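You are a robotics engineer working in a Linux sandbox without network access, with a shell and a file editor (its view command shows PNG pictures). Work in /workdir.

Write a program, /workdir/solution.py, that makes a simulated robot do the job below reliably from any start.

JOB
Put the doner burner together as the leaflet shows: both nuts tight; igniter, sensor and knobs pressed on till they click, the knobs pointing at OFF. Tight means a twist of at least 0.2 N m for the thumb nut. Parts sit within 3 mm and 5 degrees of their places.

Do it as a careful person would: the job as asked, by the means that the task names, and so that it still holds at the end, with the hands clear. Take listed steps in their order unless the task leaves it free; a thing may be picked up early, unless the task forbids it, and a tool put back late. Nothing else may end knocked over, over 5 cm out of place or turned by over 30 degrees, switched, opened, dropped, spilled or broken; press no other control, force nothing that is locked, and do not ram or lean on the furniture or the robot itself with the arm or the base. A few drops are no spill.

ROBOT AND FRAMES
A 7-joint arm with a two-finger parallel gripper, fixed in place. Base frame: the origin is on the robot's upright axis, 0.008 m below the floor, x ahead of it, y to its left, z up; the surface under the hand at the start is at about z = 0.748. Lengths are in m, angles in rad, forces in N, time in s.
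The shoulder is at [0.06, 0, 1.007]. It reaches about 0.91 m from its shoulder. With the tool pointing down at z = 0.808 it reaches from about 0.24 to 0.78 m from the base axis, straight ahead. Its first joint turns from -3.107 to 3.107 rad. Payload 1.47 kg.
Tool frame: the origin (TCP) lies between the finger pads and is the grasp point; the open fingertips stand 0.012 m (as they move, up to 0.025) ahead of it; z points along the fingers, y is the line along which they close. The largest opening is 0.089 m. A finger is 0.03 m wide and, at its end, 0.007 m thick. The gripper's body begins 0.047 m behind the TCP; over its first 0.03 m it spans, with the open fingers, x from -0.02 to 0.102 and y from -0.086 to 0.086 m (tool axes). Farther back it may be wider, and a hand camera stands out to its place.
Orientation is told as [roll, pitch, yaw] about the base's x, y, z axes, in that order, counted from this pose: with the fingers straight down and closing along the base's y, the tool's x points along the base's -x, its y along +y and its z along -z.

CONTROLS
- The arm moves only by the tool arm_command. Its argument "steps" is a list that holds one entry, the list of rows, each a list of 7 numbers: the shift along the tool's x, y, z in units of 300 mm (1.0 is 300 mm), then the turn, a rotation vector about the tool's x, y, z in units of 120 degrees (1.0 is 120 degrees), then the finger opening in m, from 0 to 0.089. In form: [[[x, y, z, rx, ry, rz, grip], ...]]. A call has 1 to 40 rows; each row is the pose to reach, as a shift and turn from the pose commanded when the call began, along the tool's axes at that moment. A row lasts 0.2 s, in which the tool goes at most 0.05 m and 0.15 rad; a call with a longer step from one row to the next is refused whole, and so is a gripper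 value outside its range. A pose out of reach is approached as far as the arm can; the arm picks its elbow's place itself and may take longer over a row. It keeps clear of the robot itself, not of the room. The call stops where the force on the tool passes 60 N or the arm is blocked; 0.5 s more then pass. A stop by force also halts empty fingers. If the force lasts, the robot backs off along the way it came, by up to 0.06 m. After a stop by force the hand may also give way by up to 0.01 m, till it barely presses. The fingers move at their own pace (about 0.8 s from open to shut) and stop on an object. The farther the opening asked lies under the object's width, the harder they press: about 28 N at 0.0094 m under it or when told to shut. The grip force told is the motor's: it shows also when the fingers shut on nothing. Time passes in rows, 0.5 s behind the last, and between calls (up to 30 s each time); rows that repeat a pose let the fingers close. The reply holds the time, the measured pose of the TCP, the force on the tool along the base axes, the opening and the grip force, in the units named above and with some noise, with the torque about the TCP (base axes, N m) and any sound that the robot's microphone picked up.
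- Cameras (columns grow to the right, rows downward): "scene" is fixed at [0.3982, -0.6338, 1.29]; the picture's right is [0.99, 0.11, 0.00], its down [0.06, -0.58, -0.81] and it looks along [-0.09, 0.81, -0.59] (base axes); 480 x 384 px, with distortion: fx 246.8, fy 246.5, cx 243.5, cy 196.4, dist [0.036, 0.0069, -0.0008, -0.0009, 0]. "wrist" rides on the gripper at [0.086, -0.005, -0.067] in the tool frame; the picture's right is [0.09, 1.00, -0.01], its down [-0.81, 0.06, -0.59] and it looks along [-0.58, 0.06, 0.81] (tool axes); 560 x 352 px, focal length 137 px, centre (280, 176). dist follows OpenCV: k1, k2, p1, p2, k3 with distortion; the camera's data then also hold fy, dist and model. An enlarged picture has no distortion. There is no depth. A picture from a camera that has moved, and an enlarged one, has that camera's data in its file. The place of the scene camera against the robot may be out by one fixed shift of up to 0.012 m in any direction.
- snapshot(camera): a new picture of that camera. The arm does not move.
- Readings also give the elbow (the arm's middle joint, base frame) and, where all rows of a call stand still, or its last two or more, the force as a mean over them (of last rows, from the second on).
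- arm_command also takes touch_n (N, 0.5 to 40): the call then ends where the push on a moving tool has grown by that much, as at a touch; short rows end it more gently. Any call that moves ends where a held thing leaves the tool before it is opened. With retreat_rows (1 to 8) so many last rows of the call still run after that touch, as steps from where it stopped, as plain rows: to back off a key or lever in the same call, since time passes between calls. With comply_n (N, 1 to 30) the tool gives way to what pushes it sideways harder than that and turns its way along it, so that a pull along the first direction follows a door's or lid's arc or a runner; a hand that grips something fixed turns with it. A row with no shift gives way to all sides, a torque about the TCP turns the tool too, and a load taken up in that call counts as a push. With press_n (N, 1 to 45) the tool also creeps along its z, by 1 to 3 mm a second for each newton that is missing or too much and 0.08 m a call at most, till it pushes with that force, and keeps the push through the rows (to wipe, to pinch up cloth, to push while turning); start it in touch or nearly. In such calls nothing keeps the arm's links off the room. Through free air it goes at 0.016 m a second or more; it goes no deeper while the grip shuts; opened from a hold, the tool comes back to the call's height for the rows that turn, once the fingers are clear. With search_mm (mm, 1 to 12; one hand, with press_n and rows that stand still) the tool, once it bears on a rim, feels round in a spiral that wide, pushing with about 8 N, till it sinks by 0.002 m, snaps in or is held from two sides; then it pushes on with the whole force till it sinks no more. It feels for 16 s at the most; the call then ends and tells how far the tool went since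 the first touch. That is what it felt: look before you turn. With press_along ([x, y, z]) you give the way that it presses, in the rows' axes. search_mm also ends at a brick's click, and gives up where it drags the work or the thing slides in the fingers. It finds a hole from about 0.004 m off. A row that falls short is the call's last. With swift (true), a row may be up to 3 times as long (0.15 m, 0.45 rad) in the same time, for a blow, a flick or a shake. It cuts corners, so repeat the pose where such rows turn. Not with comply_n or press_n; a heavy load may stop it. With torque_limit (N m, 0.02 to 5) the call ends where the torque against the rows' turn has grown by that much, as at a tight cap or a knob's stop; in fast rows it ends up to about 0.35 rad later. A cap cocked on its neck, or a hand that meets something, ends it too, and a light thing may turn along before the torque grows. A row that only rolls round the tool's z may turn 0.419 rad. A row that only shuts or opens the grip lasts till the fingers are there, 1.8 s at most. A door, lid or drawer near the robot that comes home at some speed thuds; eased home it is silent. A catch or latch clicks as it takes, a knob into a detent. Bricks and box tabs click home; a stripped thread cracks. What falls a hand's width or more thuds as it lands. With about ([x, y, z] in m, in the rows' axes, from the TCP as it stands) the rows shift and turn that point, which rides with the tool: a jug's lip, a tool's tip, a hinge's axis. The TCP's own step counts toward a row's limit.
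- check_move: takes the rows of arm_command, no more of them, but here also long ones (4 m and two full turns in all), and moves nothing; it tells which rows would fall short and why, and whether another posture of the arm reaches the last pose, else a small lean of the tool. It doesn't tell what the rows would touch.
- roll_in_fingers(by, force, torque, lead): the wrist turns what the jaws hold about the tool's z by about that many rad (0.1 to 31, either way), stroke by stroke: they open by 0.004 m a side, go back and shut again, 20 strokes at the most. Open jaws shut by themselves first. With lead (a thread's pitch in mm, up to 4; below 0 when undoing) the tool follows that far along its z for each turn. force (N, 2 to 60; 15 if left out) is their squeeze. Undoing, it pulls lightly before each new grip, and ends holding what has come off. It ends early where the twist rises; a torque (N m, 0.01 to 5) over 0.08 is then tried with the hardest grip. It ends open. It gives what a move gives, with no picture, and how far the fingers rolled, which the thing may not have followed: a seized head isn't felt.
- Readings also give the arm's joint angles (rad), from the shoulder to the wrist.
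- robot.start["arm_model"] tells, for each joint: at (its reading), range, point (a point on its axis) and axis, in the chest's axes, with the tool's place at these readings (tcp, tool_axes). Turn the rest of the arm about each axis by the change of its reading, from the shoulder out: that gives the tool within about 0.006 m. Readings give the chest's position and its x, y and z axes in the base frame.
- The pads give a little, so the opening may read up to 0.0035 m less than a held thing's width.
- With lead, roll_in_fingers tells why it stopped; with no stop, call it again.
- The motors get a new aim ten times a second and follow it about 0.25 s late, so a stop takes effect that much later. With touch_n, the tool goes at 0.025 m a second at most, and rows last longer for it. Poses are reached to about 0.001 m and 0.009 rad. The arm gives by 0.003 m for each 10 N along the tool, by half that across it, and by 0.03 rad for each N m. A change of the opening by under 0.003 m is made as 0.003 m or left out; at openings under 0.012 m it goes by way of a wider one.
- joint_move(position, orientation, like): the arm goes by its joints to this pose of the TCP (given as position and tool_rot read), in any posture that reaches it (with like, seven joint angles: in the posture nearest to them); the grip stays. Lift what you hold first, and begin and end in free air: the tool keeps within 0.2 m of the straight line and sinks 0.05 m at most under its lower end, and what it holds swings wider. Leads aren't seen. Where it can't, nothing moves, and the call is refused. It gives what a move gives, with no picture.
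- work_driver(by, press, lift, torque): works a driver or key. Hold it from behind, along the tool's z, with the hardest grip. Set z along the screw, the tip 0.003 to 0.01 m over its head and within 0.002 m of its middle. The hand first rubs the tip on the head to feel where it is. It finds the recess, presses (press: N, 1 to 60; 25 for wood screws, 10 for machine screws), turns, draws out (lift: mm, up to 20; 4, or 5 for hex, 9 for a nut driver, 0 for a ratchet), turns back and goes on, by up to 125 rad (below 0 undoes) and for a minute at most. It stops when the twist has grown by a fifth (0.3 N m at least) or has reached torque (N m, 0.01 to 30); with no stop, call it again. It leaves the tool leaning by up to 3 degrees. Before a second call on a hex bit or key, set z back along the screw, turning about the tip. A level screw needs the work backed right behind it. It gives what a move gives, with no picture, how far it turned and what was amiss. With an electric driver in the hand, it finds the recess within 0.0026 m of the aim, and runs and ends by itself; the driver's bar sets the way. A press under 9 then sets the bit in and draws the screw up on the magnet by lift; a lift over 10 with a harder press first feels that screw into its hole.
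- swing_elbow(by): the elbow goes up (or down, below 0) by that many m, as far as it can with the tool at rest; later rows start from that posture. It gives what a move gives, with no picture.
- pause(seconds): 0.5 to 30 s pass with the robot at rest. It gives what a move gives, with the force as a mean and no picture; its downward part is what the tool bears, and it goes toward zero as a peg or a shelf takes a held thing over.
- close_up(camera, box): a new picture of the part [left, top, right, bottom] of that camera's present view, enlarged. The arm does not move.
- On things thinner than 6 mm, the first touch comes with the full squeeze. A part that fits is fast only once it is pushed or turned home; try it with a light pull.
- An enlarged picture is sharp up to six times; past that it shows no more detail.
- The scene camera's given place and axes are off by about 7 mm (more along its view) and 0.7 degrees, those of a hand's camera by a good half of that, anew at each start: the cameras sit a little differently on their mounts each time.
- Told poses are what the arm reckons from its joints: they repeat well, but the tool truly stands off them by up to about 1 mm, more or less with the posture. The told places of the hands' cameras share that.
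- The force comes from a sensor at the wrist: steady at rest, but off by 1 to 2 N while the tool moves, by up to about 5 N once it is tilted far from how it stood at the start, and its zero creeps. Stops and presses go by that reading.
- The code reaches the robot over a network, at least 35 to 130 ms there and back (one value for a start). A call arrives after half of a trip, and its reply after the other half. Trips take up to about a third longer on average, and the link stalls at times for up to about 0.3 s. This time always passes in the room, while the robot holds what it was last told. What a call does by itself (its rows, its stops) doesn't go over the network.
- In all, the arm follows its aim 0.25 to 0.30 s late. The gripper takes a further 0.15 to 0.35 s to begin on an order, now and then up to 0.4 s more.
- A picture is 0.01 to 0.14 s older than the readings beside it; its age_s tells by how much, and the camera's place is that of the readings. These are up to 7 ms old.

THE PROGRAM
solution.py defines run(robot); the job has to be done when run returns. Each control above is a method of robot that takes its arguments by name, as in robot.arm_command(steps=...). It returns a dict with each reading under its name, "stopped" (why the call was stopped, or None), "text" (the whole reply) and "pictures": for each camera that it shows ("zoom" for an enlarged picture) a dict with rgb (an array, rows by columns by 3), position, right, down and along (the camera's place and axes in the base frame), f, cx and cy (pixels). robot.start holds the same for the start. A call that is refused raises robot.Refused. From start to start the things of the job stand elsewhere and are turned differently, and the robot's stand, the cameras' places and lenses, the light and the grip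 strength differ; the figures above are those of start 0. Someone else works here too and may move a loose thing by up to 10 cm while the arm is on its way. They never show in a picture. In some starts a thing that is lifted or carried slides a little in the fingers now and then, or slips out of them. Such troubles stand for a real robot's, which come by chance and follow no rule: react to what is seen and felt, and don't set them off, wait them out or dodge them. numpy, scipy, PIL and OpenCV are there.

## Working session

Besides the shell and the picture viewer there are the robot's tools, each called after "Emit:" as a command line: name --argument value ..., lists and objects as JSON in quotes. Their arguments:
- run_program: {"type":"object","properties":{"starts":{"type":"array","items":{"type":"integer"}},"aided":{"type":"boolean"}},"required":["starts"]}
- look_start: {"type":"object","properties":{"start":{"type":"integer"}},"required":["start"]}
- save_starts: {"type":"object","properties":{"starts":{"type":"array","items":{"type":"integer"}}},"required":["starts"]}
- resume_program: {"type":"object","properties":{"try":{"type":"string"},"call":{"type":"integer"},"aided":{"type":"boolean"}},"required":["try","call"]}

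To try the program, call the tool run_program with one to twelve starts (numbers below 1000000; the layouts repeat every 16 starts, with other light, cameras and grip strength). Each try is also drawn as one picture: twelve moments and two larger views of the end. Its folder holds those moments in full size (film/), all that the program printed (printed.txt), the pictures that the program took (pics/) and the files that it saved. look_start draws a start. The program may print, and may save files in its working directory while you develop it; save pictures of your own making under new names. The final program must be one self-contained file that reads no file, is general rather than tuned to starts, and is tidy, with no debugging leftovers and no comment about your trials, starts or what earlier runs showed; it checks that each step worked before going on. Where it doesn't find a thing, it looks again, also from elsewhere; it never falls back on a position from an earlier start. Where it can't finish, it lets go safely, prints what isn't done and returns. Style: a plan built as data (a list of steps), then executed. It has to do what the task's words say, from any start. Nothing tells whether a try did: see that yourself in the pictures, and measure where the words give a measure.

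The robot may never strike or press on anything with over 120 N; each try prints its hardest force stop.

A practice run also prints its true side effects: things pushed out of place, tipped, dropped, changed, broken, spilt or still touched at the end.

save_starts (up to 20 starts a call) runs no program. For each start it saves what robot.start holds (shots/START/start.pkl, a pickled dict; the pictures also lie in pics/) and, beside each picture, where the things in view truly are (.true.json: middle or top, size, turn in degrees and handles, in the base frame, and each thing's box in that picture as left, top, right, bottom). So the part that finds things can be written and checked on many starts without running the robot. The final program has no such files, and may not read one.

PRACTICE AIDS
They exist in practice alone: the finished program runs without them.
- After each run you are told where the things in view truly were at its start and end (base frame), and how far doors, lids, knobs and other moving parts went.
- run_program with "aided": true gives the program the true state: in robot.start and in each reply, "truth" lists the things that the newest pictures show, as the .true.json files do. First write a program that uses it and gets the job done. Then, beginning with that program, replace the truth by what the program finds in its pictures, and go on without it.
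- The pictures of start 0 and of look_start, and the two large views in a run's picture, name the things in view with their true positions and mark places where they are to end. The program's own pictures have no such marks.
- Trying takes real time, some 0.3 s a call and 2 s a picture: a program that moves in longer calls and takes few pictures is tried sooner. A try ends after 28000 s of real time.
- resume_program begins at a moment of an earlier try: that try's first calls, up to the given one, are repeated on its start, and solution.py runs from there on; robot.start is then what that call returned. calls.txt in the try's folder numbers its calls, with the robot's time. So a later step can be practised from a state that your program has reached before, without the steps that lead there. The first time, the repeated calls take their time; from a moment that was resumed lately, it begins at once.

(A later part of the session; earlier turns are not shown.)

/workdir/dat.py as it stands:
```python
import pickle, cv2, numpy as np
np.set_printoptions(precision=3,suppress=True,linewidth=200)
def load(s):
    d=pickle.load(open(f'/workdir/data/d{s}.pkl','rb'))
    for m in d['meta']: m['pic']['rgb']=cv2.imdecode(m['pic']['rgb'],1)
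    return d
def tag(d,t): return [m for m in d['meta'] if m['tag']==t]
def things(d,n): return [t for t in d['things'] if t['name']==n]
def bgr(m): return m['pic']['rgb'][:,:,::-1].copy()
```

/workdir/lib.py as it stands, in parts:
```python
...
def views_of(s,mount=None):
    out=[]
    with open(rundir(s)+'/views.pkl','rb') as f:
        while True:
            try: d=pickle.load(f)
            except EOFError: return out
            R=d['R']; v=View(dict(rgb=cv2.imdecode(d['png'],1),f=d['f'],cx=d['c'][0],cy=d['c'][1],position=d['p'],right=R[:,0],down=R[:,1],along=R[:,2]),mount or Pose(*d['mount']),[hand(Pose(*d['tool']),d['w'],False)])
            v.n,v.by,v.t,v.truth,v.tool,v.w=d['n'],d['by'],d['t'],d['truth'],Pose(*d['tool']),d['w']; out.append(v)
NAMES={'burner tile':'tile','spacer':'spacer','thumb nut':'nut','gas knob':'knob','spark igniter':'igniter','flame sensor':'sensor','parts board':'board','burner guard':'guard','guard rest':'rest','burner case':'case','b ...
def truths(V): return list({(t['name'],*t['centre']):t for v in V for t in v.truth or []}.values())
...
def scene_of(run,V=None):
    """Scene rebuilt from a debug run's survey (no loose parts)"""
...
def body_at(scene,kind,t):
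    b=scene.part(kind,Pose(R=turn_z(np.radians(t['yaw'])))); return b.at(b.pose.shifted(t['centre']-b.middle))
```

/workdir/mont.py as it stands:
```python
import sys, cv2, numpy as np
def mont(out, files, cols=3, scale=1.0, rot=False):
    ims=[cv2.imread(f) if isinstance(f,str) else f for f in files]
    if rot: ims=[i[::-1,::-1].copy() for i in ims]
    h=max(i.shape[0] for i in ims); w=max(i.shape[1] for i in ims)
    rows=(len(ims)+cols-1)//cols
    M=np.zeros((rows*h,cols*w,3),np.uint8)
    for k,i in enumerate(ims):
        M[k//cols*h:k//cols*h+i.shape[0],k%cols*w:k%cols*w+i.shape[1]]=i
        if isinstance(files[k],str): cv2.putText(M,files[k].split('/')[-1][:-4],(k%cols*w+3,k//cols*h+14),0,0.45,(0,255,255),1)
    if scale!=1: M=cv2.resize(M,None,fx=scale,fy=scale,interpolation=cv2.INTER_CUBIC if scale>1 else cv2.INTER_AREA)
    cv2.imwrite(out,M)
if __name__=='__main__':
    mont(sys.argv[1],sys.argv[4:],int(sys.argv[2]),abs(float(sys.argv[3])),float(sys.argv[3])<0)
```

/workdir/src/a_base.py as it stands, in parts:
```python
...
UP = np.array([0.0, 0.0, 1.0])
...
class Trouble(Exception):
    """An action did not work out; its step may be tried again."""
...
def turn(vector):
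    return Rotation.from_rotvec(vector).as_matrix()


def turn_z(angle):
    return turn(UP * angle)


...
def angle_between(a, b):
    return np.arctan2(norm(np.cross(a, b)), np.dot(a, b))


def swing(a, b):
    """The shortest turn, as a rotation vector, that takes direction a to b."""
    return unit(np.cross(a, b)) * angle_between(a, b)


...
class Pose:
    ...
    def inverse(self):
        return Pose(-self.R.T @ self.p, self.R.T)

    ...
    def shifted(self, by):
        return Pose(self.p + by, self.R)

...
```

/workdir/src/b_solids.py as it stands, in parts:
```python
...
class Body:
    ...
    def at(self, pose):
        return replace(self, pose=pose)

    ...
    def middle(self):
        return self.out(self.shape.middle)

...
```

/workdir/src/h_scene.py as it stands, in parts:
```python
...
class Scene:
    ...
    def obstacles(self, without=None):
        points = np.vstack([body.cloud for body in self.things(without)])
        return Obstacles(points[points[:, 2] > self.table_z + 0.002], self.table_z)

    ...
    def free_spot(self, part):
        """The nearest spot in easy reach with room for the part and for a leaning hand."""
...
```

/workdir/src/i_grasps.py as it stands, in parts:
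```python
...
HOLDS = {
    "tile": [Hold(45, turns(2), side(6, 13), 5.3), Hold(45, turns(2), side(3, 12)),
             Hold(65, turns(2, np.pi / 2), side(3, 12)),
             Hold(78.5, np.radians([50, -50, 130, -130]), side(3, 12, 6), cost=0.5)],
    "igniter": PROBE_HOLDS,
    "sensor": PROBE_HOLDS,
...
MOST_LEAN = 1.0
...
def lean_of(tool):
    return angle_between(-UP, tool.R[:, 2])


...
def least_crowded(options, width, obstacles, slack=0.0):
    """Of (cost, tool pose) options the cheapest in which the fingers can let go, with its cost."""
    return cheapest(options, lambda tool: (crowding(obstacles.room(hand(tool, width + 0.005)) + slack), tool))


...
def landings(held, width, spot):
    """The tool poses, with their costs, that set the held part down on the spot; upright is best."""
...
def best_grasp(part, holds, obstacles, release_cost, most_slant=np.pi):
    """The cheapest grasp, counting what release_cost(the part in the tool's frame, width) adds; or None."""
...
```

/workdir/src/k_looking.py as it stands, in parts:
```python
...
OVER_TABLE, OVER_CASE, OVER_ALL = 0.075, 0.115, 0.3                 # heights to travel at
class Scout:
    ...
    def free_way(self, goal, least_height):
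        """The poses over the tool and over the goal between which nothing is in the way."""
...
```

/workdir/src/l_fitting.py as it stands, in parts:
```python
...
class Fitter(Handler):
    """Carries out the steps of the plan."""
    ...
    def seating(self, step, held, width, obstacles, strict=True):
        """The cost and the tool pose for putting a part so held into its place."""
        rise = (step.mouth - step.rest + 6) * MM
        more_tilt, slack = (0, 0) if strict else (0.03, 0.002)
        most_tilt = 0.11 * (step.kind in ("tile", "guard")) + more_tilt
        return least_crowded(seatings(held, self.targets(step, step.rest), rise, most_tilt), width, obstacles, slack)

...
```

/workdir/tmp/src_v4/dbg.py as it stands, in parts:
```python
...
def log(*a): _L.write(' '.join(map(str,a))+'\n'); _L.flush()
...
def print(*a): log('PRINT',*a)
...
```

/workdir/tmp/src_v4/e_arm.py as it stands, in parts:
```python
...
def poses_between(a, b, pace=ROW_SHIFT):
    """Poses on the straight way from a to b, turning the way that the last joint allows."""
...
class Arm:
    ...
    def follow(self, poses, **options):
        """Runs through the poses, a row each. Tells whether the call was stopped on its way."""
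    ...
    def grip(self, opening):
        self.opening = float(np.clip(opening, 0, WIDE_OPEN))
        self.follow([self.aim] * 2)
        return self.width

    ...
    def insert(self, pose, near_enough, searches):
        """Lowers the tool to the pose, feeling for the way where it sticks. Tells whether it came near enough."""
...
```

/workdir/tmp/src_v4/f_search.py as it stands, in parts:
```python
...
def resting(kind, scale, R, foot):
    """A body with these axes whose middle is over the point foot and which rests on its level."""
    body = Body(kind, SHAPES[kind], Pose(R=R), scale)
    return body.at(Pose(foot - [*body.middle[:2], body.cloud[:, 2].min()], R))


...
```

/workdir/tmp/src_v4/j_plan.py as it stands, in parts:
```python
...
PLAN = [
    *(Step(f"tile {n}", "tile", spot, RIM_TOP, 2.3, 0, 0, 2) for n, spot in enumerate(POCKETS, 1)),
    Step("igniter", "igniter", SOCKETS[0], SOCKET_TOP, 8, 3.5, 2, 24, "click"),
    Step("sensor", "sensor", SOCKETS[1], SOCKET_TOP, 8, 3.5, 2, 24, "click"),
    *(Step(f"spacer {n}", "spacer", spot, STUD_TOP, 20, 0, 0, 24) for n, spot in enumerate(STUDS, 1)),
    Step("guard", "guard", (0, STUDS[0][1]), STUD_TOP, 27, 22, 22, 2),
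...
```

```bash
cd /workdir && cat src/l_fitting.py
```

```text
# ---------------------------------------------------------------- handling the parts

SQUEEZE = 0.0105        # how far under a part's width the fingers are told to go: the full grip
THREAD_PITCH = 0.00125
SEATED, TIGHT = 0.17, (0.21, 0.25, 0.3, 0.34)   # twists in N m


class Handler(Scout):
    """Picks loose parts up and puts them down."""

    def __init__(self, robot):
        super().__init__(robot)
        self.held_width = 0.0
        self.taken_from = None

    def pick(self, part, grasp):
        arm, scene = self.arm, self.scene
        in_hand = grasp.tool.inverse() * part.pose
        clear = UP * (part.top - hand(grasp.tool, grasp.opening).bottom + 0.012)
        arm.opening = min(grasp.opening, WIDE_OPEN)
        self.fly_over(leaned(grasp.tool.shifted(clear)))
        views, others = [self.eye.close_up(part.middle, 0.04 + 1.5 * part.radius)], scene.things(part)
        if part.kind == "guard":
            seen = fit(views, part, [0, 0.02, 0, 0, 0, 0, 0], others=others, axes=part.pose.R)
        else:
            seen = level_fit(views, part, others)
        if match(views, seen, others) < FAIR_MATCH or norm(seen.middle - part.middle) > 0.004:
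            raise Trouble(f"the {part.kind} is no longer where it was")
        tool = seen.pose * in_hand.inverse()
        arm.settle(leaned(tool.shifted(clear)))
        if arm.lower(tool, 0.005) > 0.003:
            raise Trouble(f"the fingers met something on their way to the {part.kind}")
        if abs(arm.grip(grasp.width - SQUEEZE) - grasp.width) > 0.004:
            arm.grip(grasp.opening)
            raise Trouble(f"the fingers did not get hold of the {part.kind}")
        scene.loose.remove(part)
        taken = (arm.pose.inverse() * seen.pose).p
        self.held = part.at(Pose(np.array([taken[0], in_hand.p[1], taken[2]]), in_hand.R))
        self.held_width = grasp.width
        aside = scene.way_out(seen)
        self.taken_from = seen.pose.shifted(aside)
        if aside.any():
            arm.go(arm.aim.shifted(aside + MM * UP), 0.004)
        arm.go(leaned(arm.aim.shifted(0.02 * UP)), 0.008)

    def holding(self):
        return self.held is not None and self.arm.width > self.held_width - 0.005

    def sight_held(self):
        """Checks how the part sits in the fingers."""
        if not self.holding():
            raise Trouble(f"the {self.held.kind} slipped out of the fingers")
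        tool = self.arm.pose
        part, = self.carried(tool)
        view = self.eye.close_up(part.middle, 0.03 + 1.5 * part.radius)
        seen = in_fingers(view, part, tool)
        if match([view], seen) > 0.5:
            self.held = seen.at(tool.inverse() * seen.pose)

    def let_go(self):
        """Opens the fingers and lifts them off the part. Gives the part as it was left."""
        arm = self.arm
        part, = self.carried(arm.pose)
        self.held = None
        arm.grip(arm.width + 0.007)
        lift = part.top - hand(arm.pose, arm.width).bottom + 0.01
        arm.move(leaned(arm.aim.shifted(UP * lift)), 0.012)
        return part

    def set_down(self, spot):
        """Puts the held part on the spot or, failing that, back where it came from."""
        obstacles = self.scene.obstacles()

        def landing():
            _, tool = least_crowded(landings(self.held, self.held_width, spot), self.held_width, obstacles)
            return tool or leaned(self.taken_from * self.held.pose.inverse())

        self.fly_over(landing())
        self.sight_held()
        self.travel(landing().shifted(0.015 * UP))
        self.lay_down(0.018)

    def lay_down(self, depth):
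        """Lowers the held part till it is borne, by that depth at most, and leaves it there."""
        self.arm.lower(self.arm.aim.shifted(-depth * UP), 0.002)
        self.scene.loose.insert(0, self.let_go())

    def free_hand(self):
        """Gets the hand empty and clear of things after a mishap."""
        arm, scene = self.arm, self.scene
        if self.held and not self.holding():
            dropped, = self.carried(arm.pose)
            self.held = None
            foot = np.append(dropped.middle[:2], max(scene.levels(dropped.middle, 0)))
            scene.loose.insert(0, resting(dropped.kind, scene.scale, dropped.pose.R, foot))
        if not self.held and arm.opening < arm.width - 0.002:
            arm.grip(arm.width + 0.007)
        self.rise(OVER_CASE)
        if self.held:
            self.set_down(scene.free_spot(*self.carried(arm.pose)))


class Fitter(Handler):
    """Carries out the steps of the plan."""

    def targets(self, step, height):
        case = self.scene.case
        return [Pose(case.out([*step.spot, height]), case.pose.R @ turn_z(angle)) for angle in turns(step.ways)]

    def seating(self, step, held, width, obstacles, strict=True):
        """The cost and the tool pose for putting a part so held into its place."""
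        rise = (step.mouth - step.rest + 6) * MM
        more_tilt, slack = (0, 0) if strict else (0.03, 0.002)
        most_tilt = 0.11 * (step.kind in ("tile", "guard")) + more_tilt
        return least_crowded(seatings(held, self.targets(step, step.rest), rise, most_tilt), width, obstacles, slack)

    def fetch(self, step):
        """Takes the step's part in a hold in which it fits, shifting or righting it first if there is none."""
        holds = HOLDS[step.kind]
        for _ in range(5):
            part = self.locate(step.kind)
            obstacles, spot = self.scene.obstacles(part), self.scene.free_spot(part)
            grasp = best_grasp(part, [hold for hold in holds if np.isfinite(hold.spare)], obstacles,
                               lambda held, width: self.seating(step, held, width, obstacles)[0],
                               0.55 if step.kind == "tile" else MOST_LEAN)
            if grasp:
                return self.pick(part, grasp)
            grasp = best_grasp(part, holds, obstacles,
                               lambda held, width: least_crowded(landings(held, width, spot), width, obstacles)[0])
            if not grasp:
                raise Trouble(f"the fingers find no way to the {step.kind}")
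            self.pick(part, grasp)
            self.set_down(spot)
        raise Trouble(f"the {step.kind} cannot be held so that it fits")

    def hover(self, step, tool_of):
        """Goes over the step's spot and measures the case there; tool_of() gives the pose that is aimed at."""
        for _ in range(3):
            self.fly_over(tool_of(), OVER_CASE)
            if self.sight_case(step):
                return
        raise Trouble("the case cannot be made out")

    def put_in(self, step):
        """Carries the held part to its spot, lowers it in and lets it go."""
        arm, scene = self.arm, self.scene
        depth, near_enough = (np.array([step.mouth, step.caught]) - step.rest) * scene.scale * MM

        def seat():
            _, tool = self.seating(step, self.held, self.held_width, scene.obstacles(), strict=False)
            if not tool:
                raise Trouble(f"the {step.kind} sits badly in the fingers")
            lowest = self.carried(tool)[0].bottom
            return tool.shifted(UP * max(scene.case.out([0, 0, step.rest])[2] - lowest, 0))

        for searches in (0, 1, 2) if step.kind == "tile" else (2, 2):
            self.hover(step, seat)
            self.sight_held()
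            tool = seat()
            arm.settle(tool.shifted(UP * (depth + 0.006)))
            if arm.insert(tool, near_enough, searches) and self.holding():
                left_at = self.let_go().pose
                place = min(self.targets(step, step.rest), key=lambda pose: angle_off(pose, left_at))
                scene.fitted[step] = scene.case.pose.inverse() * place
                return
        raise Trouble(f"the {step.kind} does not go in")

    def check(self, step):
        """Looks whether the part sits at its spot and gives its height in mm. If not, it counts as loose again."""
        scene = self.scene
        views = self.two_views(scene.fitted_part(step))
        self.sight_case(step)
        guess, place = scene.fitted_part(step), scene.fitted.pop(step)
        seen = scene.recognise(views, guess, 0.5)
        if seen:
            *spot, height = scene.case.into(seen.pose.p)
            askew = min(angle_off(pose, seen.pose) for pose in self.targets(step, height))
            limits = (2.6, 2.5, 0.06) if step.kind == "tile" else (6, 4.5, 0.3)
            if np.all(np.less((norm(np.subtract(spot, step.spot)), height - step.rest, askew), limits)):
                scene.fitted[step] = place
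                return height
        scene.loose.insert(0, seen or guess)
        raise Trouble(f"the {step.kind} does not sit in its place")

    def grips_in_place(self, step, hold, height):
        """For each pitch that leaves room, the tool poses round the fitted part, sorted by their roll."""
        obstacles = self.scene.obstacles(step)
        part = self.scene.part(step.kind, self.targets(step, height)[0])
        sunk = UP * (step.home - height) * MM
        for pitch in PITCHES[:15]:
            grasps = [grasp_of(part, hold, about, pitch, -np.inf) for about in hold.turns]
            tools = [g.tool for g in grasps if g and reachable(g.tool)
                     and obstacles.room(hand(g.tool.shifted(sunk), g.width + 0.01)) > 0.003]
            if tools:
                yield sorted(tools, key=roll)

    def reach_in(self, step, tool, opening):
        """Brings the open fingers down round a part on the case."""
        arm, scene = self.arm, self.scene
        arm.opening, on_case = opening, scene.case.pose.inverse() * tool
        self.hover(step, lambda: scene.case.pose * on_case)
        tool = scene.case.pose * on_case
        arm.settle(leaned(tool.shifted(0.02 * UP)))
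        if arm.lower(tool, 0.004) > 0.003:
            raise Trouble(f"the fingers met something on their way to the {step.kind}")

    def back_out(self, opening):
        self.arm.grip(opening)
        self.arm.go(leaned(self.arm.aim.shifted(0.03 * UP)), 0.012)

    def click(self, step, height):
        """Presses the part straight down till it is heard to snap in."""
        arm, hold = self.arm, PRESS_HOLDS[step.kind]
        if "snap" in arm.heard:
            return
        tools = next(self.grips_in_place(step, hold, height), None)
        if not tools:
            raise Trouble(f"the fingers find no way to the {step.kind}")
        width = hold.width * self.scene.scale * MM
        self.reach_in(step, min(tools, key=strain), width + 0.012)
        arm.grip(width - SQUEEZE)
        arm.push_till_snap()
        self.back_out(width + 0.01)
        if "snap" not in arm.heard:
            raise Trouble(f"the {step.kind} did not click")

    def screw(self, step, height):
        """Runs the nut down stroke by stroke and tightens it."""
        scene, hold = self.scene, HOLDS["nut"][0]
        arcs = (longest_arc(tools) for tools in self.grips_in_place(step, hold, height))
        first, sweep = next((arc for arc in arcs if arc[1] > 1.0), (None, 0))
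        if not first:
            raise Trouble("there is no room to turn the nut")
        width, travel = np.array([hold.width, height - step.home]) * scene.scale * MM
        self.reach_in(step, first, width + 0.01)
        strokes = Strokes(self.arm, scene.case.out([*step.spot, 0]), sweep, width, travel)
        most_turn = 2 * np.pi * (travel + 0.005) / THREAD_PITCH
        for _ in range(80):
            if strokes.turn(sweep, SEATED, 0.13) or strokes.turned > most_turn:
                break
        borne = list(takewhile(lambda twist: any([strokes.turn(0.6, twist, 0.03) for _ in range(2)]), TIGHT))
        self.back_out(width + 0.008)
        if not borne or self.check(step) > step.home + 3.5:
            raise Trouble("the nut is not tight yet")

    def do(self, step):
        if step not in self.scene.fitted:
            self.fetch(step)
            self.arm.heard = ""
            self.put_in(step)
        height = max(self.check(step), step.home)
        if step.finish:
            getattr(self, step.finish)(step, height)


class Strokes:
    """Turns a nut with the fingers, which start round it and may swing by sweep about the stud."""

    def __init__(self, arm, stud, sweep, width, travel):
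        self.arm, self.stud, self.sweep, self.width, self.travel = arm, stud, sweep, width, travel
        self.first = arm.aim
        self.angle = self.turned = 0.0

    def tool_at(self, angle, turned):
        sunk = min(turned * THREAD_PITCH / (2 * np.pi), self.travel)
        return self.first.turned(-UP * angle, self.stud).shifted(-UP * sunk)

    def turn(self, length, twist, pace):
        """Makes one stroke. Tells whether the nut bore the twist, which ends it."""
        arm = self.arm
        start = 0.0 if self.angle + min(length, 0.5) > self.sweep else self.angle
        arm.follow([self.tool_at(a, self.turned) for a in steps_to(self.angle, start, ROW_TURN)])
        unloaded = arm.torque[2]
        if abs(arm.grip(self.width - SQUEEZE) - self.width) > 0.004:
            raise Trouble("the nut is not between the fingers")
        angles = steps_to(start, min(start + length, self.sweep), pace)
        stopped = arm.follow([self.tool_at(a, self.turned + a - start) for a in angles],
                             torque_limit=max(twist + unloaded - arm.torque[2], 0.03))
        borne = stopped and "torque" in str(arm.reply["stopped"])
        self.angle = start + (0.3 - turn_vector(arm.pose.R @ self.tool_at(start, 0).R.T)[2]) % (2 * np.pi) - 0.3
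        self.turned += self.angle - start
        arm.grip(self.width + 0.008)
        return borne


def steps_to(start, end, pace):
    return np.linspace(start, end, int(abs(end - start) / pace) + 2)[1:]


def longest_arc(tools):
    """Of tool poses round a nut, sorted by roll: the first of the longest unbroken run, and its angle."""
    gaps = np.flatnonzero(np.diff([roll(tool) for tool in tools]) > 0.4) + 1
    run = max(np.split(np.arange(len(tools)), gaps), key=len)
    run = run[max(0, (len(run) - 17) // 2):][:17]
    return tools[run[0]], (len(run) - 1) * np.pi / 12
```

```bash
cd /workdir && cat tmp/b17.py; echo ------; cat tmp/c2.py; echo -----; cat tmp/ed.py; echo ----; cat tmp/ov.py; echo ---; cat sm; echo ---; cat build.py; ls runs | tail -15
```

```text
"""replay RECOG lines with the current recognise; scene from truth"""
import os; os.environ['OMP_NUM_THREADS']='1'; os.environ['OPENBLAS_NUM_THREADS']='1'
import sys,re; sys.path.insert(0,'/workdir')
from lib import *
from multiprocessing import Pool
cv2.setNumThreads(1)
np.set_printoptions(precision=1,suppress=True,linewidth=200)
only=os.environ.get('K'); hard=os.environ.get('HARD')
def setup(scene,vs,kind,p):
    t=true_near(vs,kind,p); T={(u['name'],*np.round(u['centre'],2)):u for u in truths(vs)}.values()
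    if t and norm(t['centre']-p)>0.09: t=None
    scene.loose=[body_at(scene,NAMES[u['name']],u) for u in T if NAMES[u['name']] in HOLDS and (not t or norm(np.subtract(u['centre'],t['centre']))>0.005)]
    c=true_near(vs,'case',p)
    if c: scene.case=scene.case.at(scene.case.pose.shifted((c['centre']-scene.case.middle)*[1,1,0]))
    return t
def one(run):
    V=views_of(run); scene=scene_of(run,V); out=[]; S=[]
    for l in open(f'runs/{run}/log.txt'):
        m=re.search(r'RECOG \w+ v\[(\d+), (\d+)\] (\w+)\[(.*?)\] yaw(\S+) tilt\S+ -> (\S+)',l)
        if not m or only and m[3] not in only: continue
        vs=[V[int(m[1])],V[int(m[2])]]; kind=m[3]; p=np.array(m[4].split(),float)
        t=setup(scene,vs,kind,p); g=body_at(scene,kind,dict(centre=p,yaw=float(m[5])))
        easy=t and t['tilt']<3 and norm(t['centre']-p)<0.006
        if hard and easy: continue
        t0=time.time(); r=scene.recognise(vs,g,0.3); dt=time.time()-t0
        sc=r and match(vs,r,[x for x in scene.things() if x is not scene.board])
        if not t or not r: out.append(f"{run} {m[1]} {kind} true {t and (t['centre']-p)*1000} tilt {t and t['tilt']} found {sc or 0:.2f} {dt:.0f}s"); continue
        e=(t['centre']-r.middle)*1000; tl=np.degrees(angle_between(r.axis,UP))
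        if easy: S.append((kind,sc*100,dt))
        if not easy or norm(e)>3 or abs(tl-t['tilt'])>2.5 or sc<0.7: out.append(f"{run} {m[1]} {kind} {sc:.2f} e{e} tilt {tl:.0f}/{t['tilt']} off {norm(t['centre']-p)*1000:.0f} {dt:.0f}s")
    return out,S
if __name__=='__main__':
  R={}
  with Pool(2) as p:
    for out,S in p.imap(one,[a.split('/')[-1] for a in sys.argv[1:]]):
        if out: print('\n'.join(out),flush=True)
        for k,*x in S: R.setdefault(k,[]).append(x)
  for k,v in R.items(): print(k,len(v),np.min(v,0),np.median(v,0),np.max(v,0))
------
import sys; sys.path.insert(0,'/workdir')
from lib import *
run='023_start14'; V=views_of(run); sc=scene_of(run,V); S=[v for v in V if v.by=='sweep'][:15]
for t in truths(S):
    k=NAMES.get(t['name'])
    if k in HOLDS: sc.loose.append(body_at(sc,k,t))
part=min(sc.loose,key=lambda b:norm(b.middle[:2]-[0.777,0.412])); print(part.middle,sc.scale)
H=Handler.__new__(Handler); H.scene=sc
ob=sc.obstacles(part); t0=time.time(); places=H.free_places(part,ob); print(len(places),places[0].p,time.time()-t0)
for yaw in range(0,180,12):
  for far in (0,0.03):
    p=part.at(part.pose.turned(UP*np.radians(yaw)).shifted(far*heading(0.52))); t0=time.time()
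    g=best_grasp(p,HOLDS['tile'],ob,lambda *h:best_release(*h,places,ob)[0],False)
    print(yaw,far,g and ('w%.0f o%.0f lean%.0f cost%.2f'%(g.width*1e3,g.opening*1e3,np.degrees(angle_between(-UP,g.tool.R[:,2])),g.cost)),'%.1fs'%(time.time()-t0),end=' | ')
  print()
-----
def sub(f,a,b):
    s=open(f).read(); assert s.count(a)==1,(f,a,s.count(a)); open(f,'w').write(s.replace(a,b))
def between(f,a,b,new):
    s=open(f).read(); i=s.index(a); j=s.index(b,i) if b else len(s); open(f,'w').write(s[:i]+new+s[j:])
A,B,C,D,E,F,G,H,I,J,K,L,M=sorted(__import__('glob').glob('/workdir/src/[a-y]_*.py'))
----
"""ov.py run:n ... overlay of recognise's result on the view pair starting at n"""
import sys; sys.path.insert(0,'/workdir/tmp')
from b17 import *
rows=[]
for a in sys.argv[1:]:
    run,n=a.split(':'); n=int(n); V=views_of(run); scene=scene_of(run,V)
    m=[re.search(r'RECOG \w+ v\[%d, (\d+)\] (\w+)\[(.*?)\] yaw(\S+)'%n,l) for l in open(f'runs/{run}/log.txt')]; m=next(x for x in m if x)
    vs=[V[n],V[int(m[1])]]; kind=m[2]; p=np.array(m[3].split(),float); t=setup(scene,vs,kind,p); g=body_at(scene,kind,dict(centre=p,yaw=float(m[4])))
    r=scene.recognise(vs,g,0.1); print(a,t,r and (r.middle*1000,match(vs,r)),'table',scene.table_z)
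    rows.append(np.hstack([sq(draw(v,[r or g],k=2,crop=2.6*g.radius+0.02),380) for v in vs]))
if len(rows)%2: rows.append(rows[0]*0)
cv2.imwrite('tmp/o.png',np.vstack([np.hstack(rows[i:i+2]) for i in range(0,len(rows),2)]))
---
#!/bin/sh
# summary of a run number
for d in /workdir/runs/$1_start*; do echo "== $d $(grep -c STEP $d/log.txt) steps"; grep -E "PRINT|CRASH|SETDOWN|Error|line [0-9]+" $d/log.txt | cut -c1-220; grep TWIST $d/log.txt | awk '{printf "%s", substr($3,1,1)} END {print ""}'; done
---
"""build.py [extra pieces...] -> solution.py = src/[a-y]_*.py + extras (src/NAME.py)"""
import sys,glob
fs=sorted(glob.glob('/workdir/src/[a-y]_*.py'))+[f'/workdir/src/{n}.py' for n in sys.argv[1:]]
t=''.join(open(f).read() for f in fs); compile(t,'solution.py','exec'); open('/workdir/solution.py','w').write(t); print(len(t.splitlines()),'lines')
023_start13
023_start14
023_start15
024_start12
024_start14
024_start15
024_start48
024_start49
024_start50
024_start51
024_start52
024_start53
024_start54
024_start55
024_start56
```

```bash
cd /workdir && cat lib.py
```

```text
"""offline helpers: exec source pieces, draw overlays"""
import sys, glob, time, json
from dat import *
from mont import mont
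for _f in sorted(glob.glob('/workdir/src/[a-y]_*.py')): exec(compile(open(_f).read(),_f,'exec'))
def draw(view,bodies,others=(),k=2,crop=None,found=False):
    im=cv2.resize(np.clip(view.rgb,0,255).astype('u1')[:,:,::-1],None,fx=k,fy=k,interpolation=cv2.INTER_CUBIC).copy()
    for b in bodies:
        e=find_edges(view,b,0.8*MM,[o for o in others if o is not b])
        for p,w in zip(e.pixels,e.weights):
            x,y=np.round((p+0.5)*k-0.5).astype(int); im[y:y+1+(k>1),x:x+1+(k>1)]=(0,255,0) if w>0.4 else (0,0,255)
    if crop:
        c=((view.project(bodies[0].middle)+0.5)*k).astype(int); h=int(crop/view.pixel_size(bodies[0].middle)*k/2)
        im=cv2.getRectSubPix(im,(2*h,2*h),(float(c[0]),float(c[1])))
    return im
def sq(im,n): return cv2.resize(im,(n,n),interpolation=cv2.INTER_AREA if im.shape[0]>n else cv2.INTER_CUBIC)
from scipy.spatial import cKDTree
def _all(shape,eye): return np.vstack([shape.fixed,shape.marks]+[e for s in shape.solids for e in s.contour(eye,shape.step)])[:,:3]
def dims_step(make,D,free,groups,window,spread):
    """groups: list of (views, body); one Gauss-Newton step of shape dims, eliminating each group's pose (spread: 7 or 13 with mount)"""
    base=make(D); pert=[make({**D,k:D[k]+1e-4}) for k in free]
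    H=np.eye(len(free))*1e-2; g=np.zeros(len(free)); n=len(spread)
    for views,b in groups:
        b=replace(b,shape=base); Js=[];Es=[];Ws=[]
        for v in views:
            e=find_edges(v,b,window*MM)
            if len(e.local)==0: continue
            eye=b.into(v.pose.p); A=_all(base,eye); idx=cKDTree(A).query(e.local)[1]
            r=edge_errors(v,b,e); J=[]
            for sh in pert:
                B=_all(sh,eye)
                loc=B[idx] if len(B)==len(A) else e.local
                J.append((edge_errors(v,b,replace(e,local=loc))-r)/1e-4)
            for d in np.eye(13)[:n]*1e-6:
                J.append((edge_errors(v,displaced(b,d),e,v.pose*Pose(d[7:10],turn(d[10:])))-r)/1e-6)
            tol=np.maximum(0.3*window*MM,0.4*e.sizes)
            Js.append(np.array(J).T);Es.append(r);Ws.append(e.weights/(1+(r/tol)**2)/(3*tol)**2)
        J=np.vstack(Js);r=np.concatenate(Es);w=np.concatenate(Ws)
        A=(J.T*w)@J; a=J.T@(w*r); m=len(free)
        C=A[m:,m:]+np.diag(1/np.maximum(spread,1e-9)**2)
        H+=A[:m,:m]-A[:m,m:]@np.linalg.solve(C,A[m:,:m]); g+=a[:m]-A[:m,m:]@np.linalg.solve(C,a[m:])
    st=-np.linalg.solve(H,g)
    return {**D,**{k:D[k]+1.3*s for k,s in zip(free,st)}}
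def showD(D): print({k:round(float(v),2) for k,v in D.items()})

def calib(s):
    c=pickle.load(open('/workdir/tmp/cal.pkl','rb'))[s]; return Pose(c[0],c[1])
def true_body(kind,shape,t,sc):
    return Body(kind,shape,Pose(np.array([*t['centre'][:2],t['foot_top_z'][0]]),turn_z(np.radians(t['yaw']))),sc)

def rundir(s): return sorted(glob.glob(f'/workdir/runs/*_start{s}'))[-1] if isinstance(s,int) else '/workdir/runs/'+s
def views_of(s,mount=None):
    out=[]
    with open(rundir(s)+'/views.pkl','rb') as f:
        while True:
            try: d=pickle.load(f)
            except EOFError: return out
            R=d['R']; v=View(dict(rgb=cv2.imdecode(d['png'],1),f=d['f'],cx=d['c'][0],cy=d['c'][1],position=d['p'],right=R[:,0],down=R[:,1],along=R[:,2]),mount or Pose(*d['mount']),[hand(Pose(*d['tool']),d['w'],False)])
            v.n,v.by,v.t,v.truth,v.tool,v.w=d['n'],d['by'],d['t'],d['truth'],Pose(*d['tool']),d['w']; out.append(v)
NAMES={'burner tile':'tile','spacer':'spacer','thumb nut':'nut','gas knob':'knob','spark igniter':'igniter','flame sensor':'sensor','parts board':'board','burner guard':'guard','guard rest':'rest','burner case':'case','burner leaflet':'leaflet'}
def truths(V): return list({(t['name'],*t['centre']):t for v in V for t in v.truth or []}.values())
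def mosaic(V,z,cell=0.002,bodies=()):
    global tones
    old=tones; tones=lambda v,b:cv2.GaussianBlur(v.rgb,(0,0),b); S=Sheet(V,z,cell); tones=old
    im=S.tones[:,:,::-1].astype('u1').copy()
    for b in bodies:
        if b is None: continue
        ij=np.round((b.cloud-S.points[0,0])[:,1::-1]/cell).astype('i4'); cv2.polylines(im,[cv2.convexHull(ij)],True,(0,255,0))
    return im[::-1,::-1].copy()
def img(v): return v.rgb[:,:,::-1].astype('u1')

def scene_of(run,V=None):
    """Scene rebuilt from a debug run's survey (no loose parts)"""
    import os
    V=V or views_of(run); mount=V[-1].told.inverse()*V[-1].pose
    S=[v for v in V if v.by=='sweep'][:15]; C=[v for v in V if v.by in('get_bearings','calibrate_on')][:7]
    for v in S+C: v.pose=v.told*mount
    fn=f'/workdir/tmp/scene_{rundir(run).split("/")[-1]}.pkl'
    if os.path.exists(fn): tone,p,R,sc,rest=pickle.load(open(fn,'rb'))
    else:
        sheet=Sheet(S,0.742,0.004); ahead=sheet.seen&(norm(sheet.points[...,:2]-[0.55,0])<0.35); tone=np.median(sheet.tones[ahead],0)*[0,1,1]
        _,case=find_large('case',S,0.742,tone,[0.97,1.03],lambda p:norm((p-SHOULDER)[...,:2])<0.85)
        case=fit(C,case,[.05,.05,.05,0,0,.2,.1],(14,12,10,8,6,5,4,3,2,2,1.5,1,1)); p,R,sc,rest=case.pose.p,case.pose.R,case.scale,None
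    old=Scene.large
    if rest is not None: Scene.large=lambda s,k,*a:rest[k] and Body(k,SHAPES[k],Pose(*rest[k][:2]),rest[k][2])
    scene=Scene(S,tone,Body('case',SHAPES['case'],Pose(p,R),sc)); Scene.large=old
    pickle.dump((tone,p,R,sc,{k:b and (b.pose.p,b.pose.R,b.scale) for k,b in (('board',scene.board),('rest',scene.rest))}),open(fn,'wb'))
    return scene
def logged(run,fn):
    """(view numbers, kind, middle) of the match lines of a function"""
    import re; out={}
    for l in open(rundir(run)+'/log.txt'):
        m=re.match(r'\s+match %s v\[(.*?)\] \S+ (\w+)\[(.*?)\]'%fn,l)
        if m: out[m[1]]=([int(x) for x in m[1].split(',')],m[2],np.array(m[3].split(),float))
    return list(out.values())
def true_near(V,kind,p):
    T=[t for v in V for t in v.truth or [] if NAMES.get(t['name'])==kind]
    return min(T,key=lambda t:norm(t['centre']-p)) if T else None
def body_at(scene,kind,t):
    b=scene.part(kind,Pose(R=turn_z(np.radians(t['yaw'])))); return b.at(b.pose.shifted(t['centre']-b.middle))
```

```bash
cd /workdir && cat > tmp/b18.py <<'EOF'
"""regrasp chains for fallen parts"""
import os; os.environ['OMP_NUM_THREADS']='1'; os.environ['OPENBLAS_NUM_THREADS']='1'
import sys; sys.path.insert(0,'/workdir')
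from lib import *
from multiprocessing import Pool
def mk(run):
    V=views_of(run); sc=scene_of(run,V); S=[v for v in V if v.by=='sweep'][:15]
    for t in {(u['name'],*np.round(u['centre'],2)):u for u in truths(S)}.values():
        k=NAMES.get(t['name'])
        if k in HOLDS: sc.loose.append(body_at(sc,k,t))
    F=Fitter.__new__(Fitter); F.scene=sc; return F
def chain(F,part):
    sc=F.scene; step=[s for s in PLAN if s.kind==part.kind][0]; holds=HOLDS[part.kind]; out=''; t0=time.time()
    for _ in range(5):
        ob,spot=sc.obstacles(part),sc.free_spot(part)
        g=best_grasp(part,[h for h in holds if np.isfinite(h.spare)],ob,lambda h,w:F.seating(step,h,w,ob)[0],0.55 if step.kind=='tile' else MOST_LEAN)
        if g:
            tool=F.seating(step,part.at(g.tool.inverse()*part.pose),g.width,ob)[1]
            return out+'IN(%.0f,%.0f) %.0fs'%(np.degrees(lean_of(g.tool)),np.degrees(lean_of(tool)),time.time()-t0)
        g=best_grasp(part,holds,ob,lambda h,w:least_crowded(landings(h,w,spot),w,ob)[0])
        if not g: return out+'NOWAY %.0fs'%(time.time()-t0)
        held=part.at(g.tool.inverse()*part.pose); tool=least_crowded(landings(held,g.width,spot),g.width,ob)[1]
        part=held.at(tool*held.pose); tilt=np.degrees(angle_between(part.axis,UP))
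        out+='(%.0f,%.0f)t%.0f f%.0f > '%(np.degrees(lean_of(g.tool)),np.degrees(lean_of(tool)),tilt,(part.bottom-sc.table_z)*1000)
        R=turn(swing(part.axis,UP))@part.pose.R if tilt<45 else part.pose.R
        part=resting(part.kind,sc.scale,R,np.append(part.middle[:2],sc.table_z))
    return out+'LOOP'
def one(a):
    kind,tilt,spin,yaw=a
    p=resting(kind,F.scene.scale,turn_z(np.radians(yaw))@turn([np.radians(tilt),0,0])@turn_z(np.radians(spin)),np.array([0.5,0,F.scene.table_z]))
    spot=F.scene.free_spot(p); p=p.at(p.pose.shifted((spot-p.middle)*[1,1,0]))
    return f'{a} '+chain(F,p)
if __name__=='__main__':
    F=mk(sys.argv[1])
    cases=[(k,t,s,y) for k,t,s in [('spacer',90,0),('sensor',90,0),('nut',90,0),('nut',180,0),('nut',35,0),('knob',130,0),('knob',130,90),('knob',180,0),('knob',90,0),('tile',30,0),('tile',30,90),('tile',90,0),('tile',90,90)] for y in (0,90,200,300)]
    with Pool(2) as p:
        for l in p.imap(one,cases): print(l,flush=True)
EOF
time python3 tmp/b18.py 024_start48
```

```text
('spacer', 90, 0, 0) IN(54,36) 0s
('spacer', 90, 0, 90) (30,40)t20 f3 > IN(0,0) 1s
('spacer', 90, 0, 200) IN(54,36) 0s
('spacer', 90, 0, 300) IN(54,36) 0s
('sensor', 90, 0, 0) IN(45,45) 0s
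('sensor', 90, 0, 90) (0,0)t90 f0 > IN(45,45) 1s
('sensor', 90, 0, 200) IN(45,45) 0s
('sensor', 90, 0, 300) IN(45,45) 0s
('nut', 90, 0, 0) (37,23)t30 f0 > IN(0,0) 1s
('nut', 90, 0, 90) (24,36)t30 f1 > IN(0,0) 1s
('nut', 90, 0, 200) (37,23)t30 f0 > IN(0,0) 1s
('nut', 90, 0, 300) (37,23)t30 f0 > IN(0,0) 1s
('nut', 180, 0, 0) (54,36)t90 f6 > (37,23)t30 f0 > IN(0,0) 6s
('nut', 180, 0, 90) (54,36)t90 f6 > (37,23)t30 f0 > IN(0,0) 6s
('nut', 180, 0, 200) (54,36)t90 f6 > (37,23)t30 f0 > IN(0,0) 6s
('nut', 180, 0, 300) (54,36)t90 f6 > (37,23)t30 f0 > IN(0,0) 6s
('nut', 35, 0, 0) IN(30,5) 0s
('nut', 35, 0, 90) IN(30,5) 0s
('nut', 35, 0, 200) IN(30,5) 0s
('nut', 35, 0, 300) IN(30,5) 0s
('knob', 130, 0, 0) (45,45)t40 f0 > IN(0,0) 1s
('knob', 130, 0, 90) (37,53)t40 f0 > IN(0,0) 1s
('knob', 130, 0, 200) (45,45)t40 f0 > IN(0,0) 1s
('knob', 130, 0, 300) (45,45)t40 f0 > IN(0,0) 1s
('knob', 130, 90, 0) (37,53)t40 f0 > IN(0,0) 1s
('knob', 130, 90, 90) (37,53)t40 f0 > IN(0,0) 1s
('knob', 130, 90, 200) (37,53)t40 f0 > IN(0,0) 1s
('knob', 130, 90, 300) (54,36)t40 f0 > IN(0,0) 1s
('knob', 180, 0, 0) (54,36)t90 f0 > (45,25)t20 f0 > IN(0,0) 4s
('knob', 180, 0, 90) (54,36)t90 f0 > (37,33)t20 f0 > IN(0,0) 4s
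('knob', 180, 0, 200) (54,36)t90 f0 > (37,33)t20 f0 > IN(0,0) 4s
('knob', 180, 0, 300) (54,36)t90 f0 > (45,25)t20 f0 > IN(0,0) 4s
('knob', 90, 0, 0) (37,33)t20 f0 > IN(0,0) 1s
('knob', 90, 0, 90) (30,40)t20 f1 > IN(0,0) 1s
('knob', 90, 0, 200) (37,33)t20 f0 > IN(0,0) 1s
('knob', 90, 0, 300) (37,33)t20 f0 > IN(0,0) 1s
('tile', 30, 0, 0) (30,0)t0 f-0 > IN(0,0) 0s
('tile', 30, 0, 90) (30,0)t0 f-0 > IN(0,0) 0s
('tile', 30, 0, 200) (30,0)t0 f-0 > IN(0,0) 0s
('tile', 30, 0, 300) (30,0)t0 f-0 > IN(0,0) 0s
('tile', 30, 90, 0) IN(30,0) 0s
('tile', 30, 90, 90) IN(30,0) 0s
('tile', 30, 90, 200) IN(30,0) 0s
('tile', 30, 90, 300) IN(30,0) 0s
('tile', 90, 0, 0) (37,23)t30 f2 > IN(0,0) 0s
('tile', 90, 0, 90) (30,30)t30 f4 > IN(0,0) 0s
('tile', 90, 0, 200) (45,15)t30 f0 > IN(0,0) 0s
('tile', 90, 0, 300) (45,15)t30 f0 > IN(0,0) 0s
('tile', 90, 90, 0) (30,30)t30 f0 > IN(0,0) 0s
('tile', 90, 90, 90) (30,30)t30 f0 > IN(0,0) 0s
('tile', 90, 90, 200) (30,30)t30 f0 > IN(0,0) 0s
('tile', 90, 90, 300) (30,30)t30 f0 > IN(0,0) 0s
real	0m49.334s
user	1m16.096s
sys	0m3.858s
```

```bash
cd /workdir && cat > src/drop.py <<'EOF'


# ---- development only: lets each part fall once on its way, to practise the recovery
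_rng=np.random.default_rng(); _dropped=set()
_put=Fitter.put_in
def _put_in(s,step):
    if step not in _dropped and step.kind in DROP_KINDS and step.name not in ('tile 2','tile 3'):
        _dropped.add(step); arm=s.arm
        tool=s.seating(step,s.held,s.held_width,s.scene.obstacles(),False)[1]
        a,b=s.free_way(tool,OVER_CASE); up,on=poses_between(arm.aim,a,0.025),poses_between(a,b,0.035); P=up+on
        i=_rng.integers(len(up)) if _rng.random()<0.4 else len(up)+_rng.integers(max(1,len(on)-2))
        arm.follow(P[:i]); w=arm.opening; arm.opening=arm.width+0.006; arm.follow(P[i:i+2]); log('PRINT DROP',step.name,arm.pose.p,'h%.0f'%((arm.pose.p[2]-s.scene.table_z)*1000))
        arm.grip(w); raise Trouble('dropped')
    _put(s,step)
Fitter.put_in=_put_in
Fitter.screw=lambda *a:None
DROP_KINDS=set(HOLDS)
_co=carry_out
def carry_out(f,step):
    import traceback
    try: _co(f,step)
    except Lost as e: log('PRINT FAILED',step.name,e)
    except Exception: log('CRASH',traceback.format_exc())
EOF
python3 build.py dbg drop; cp -r src tmp/src_v5
```

```text
1994 lines
```

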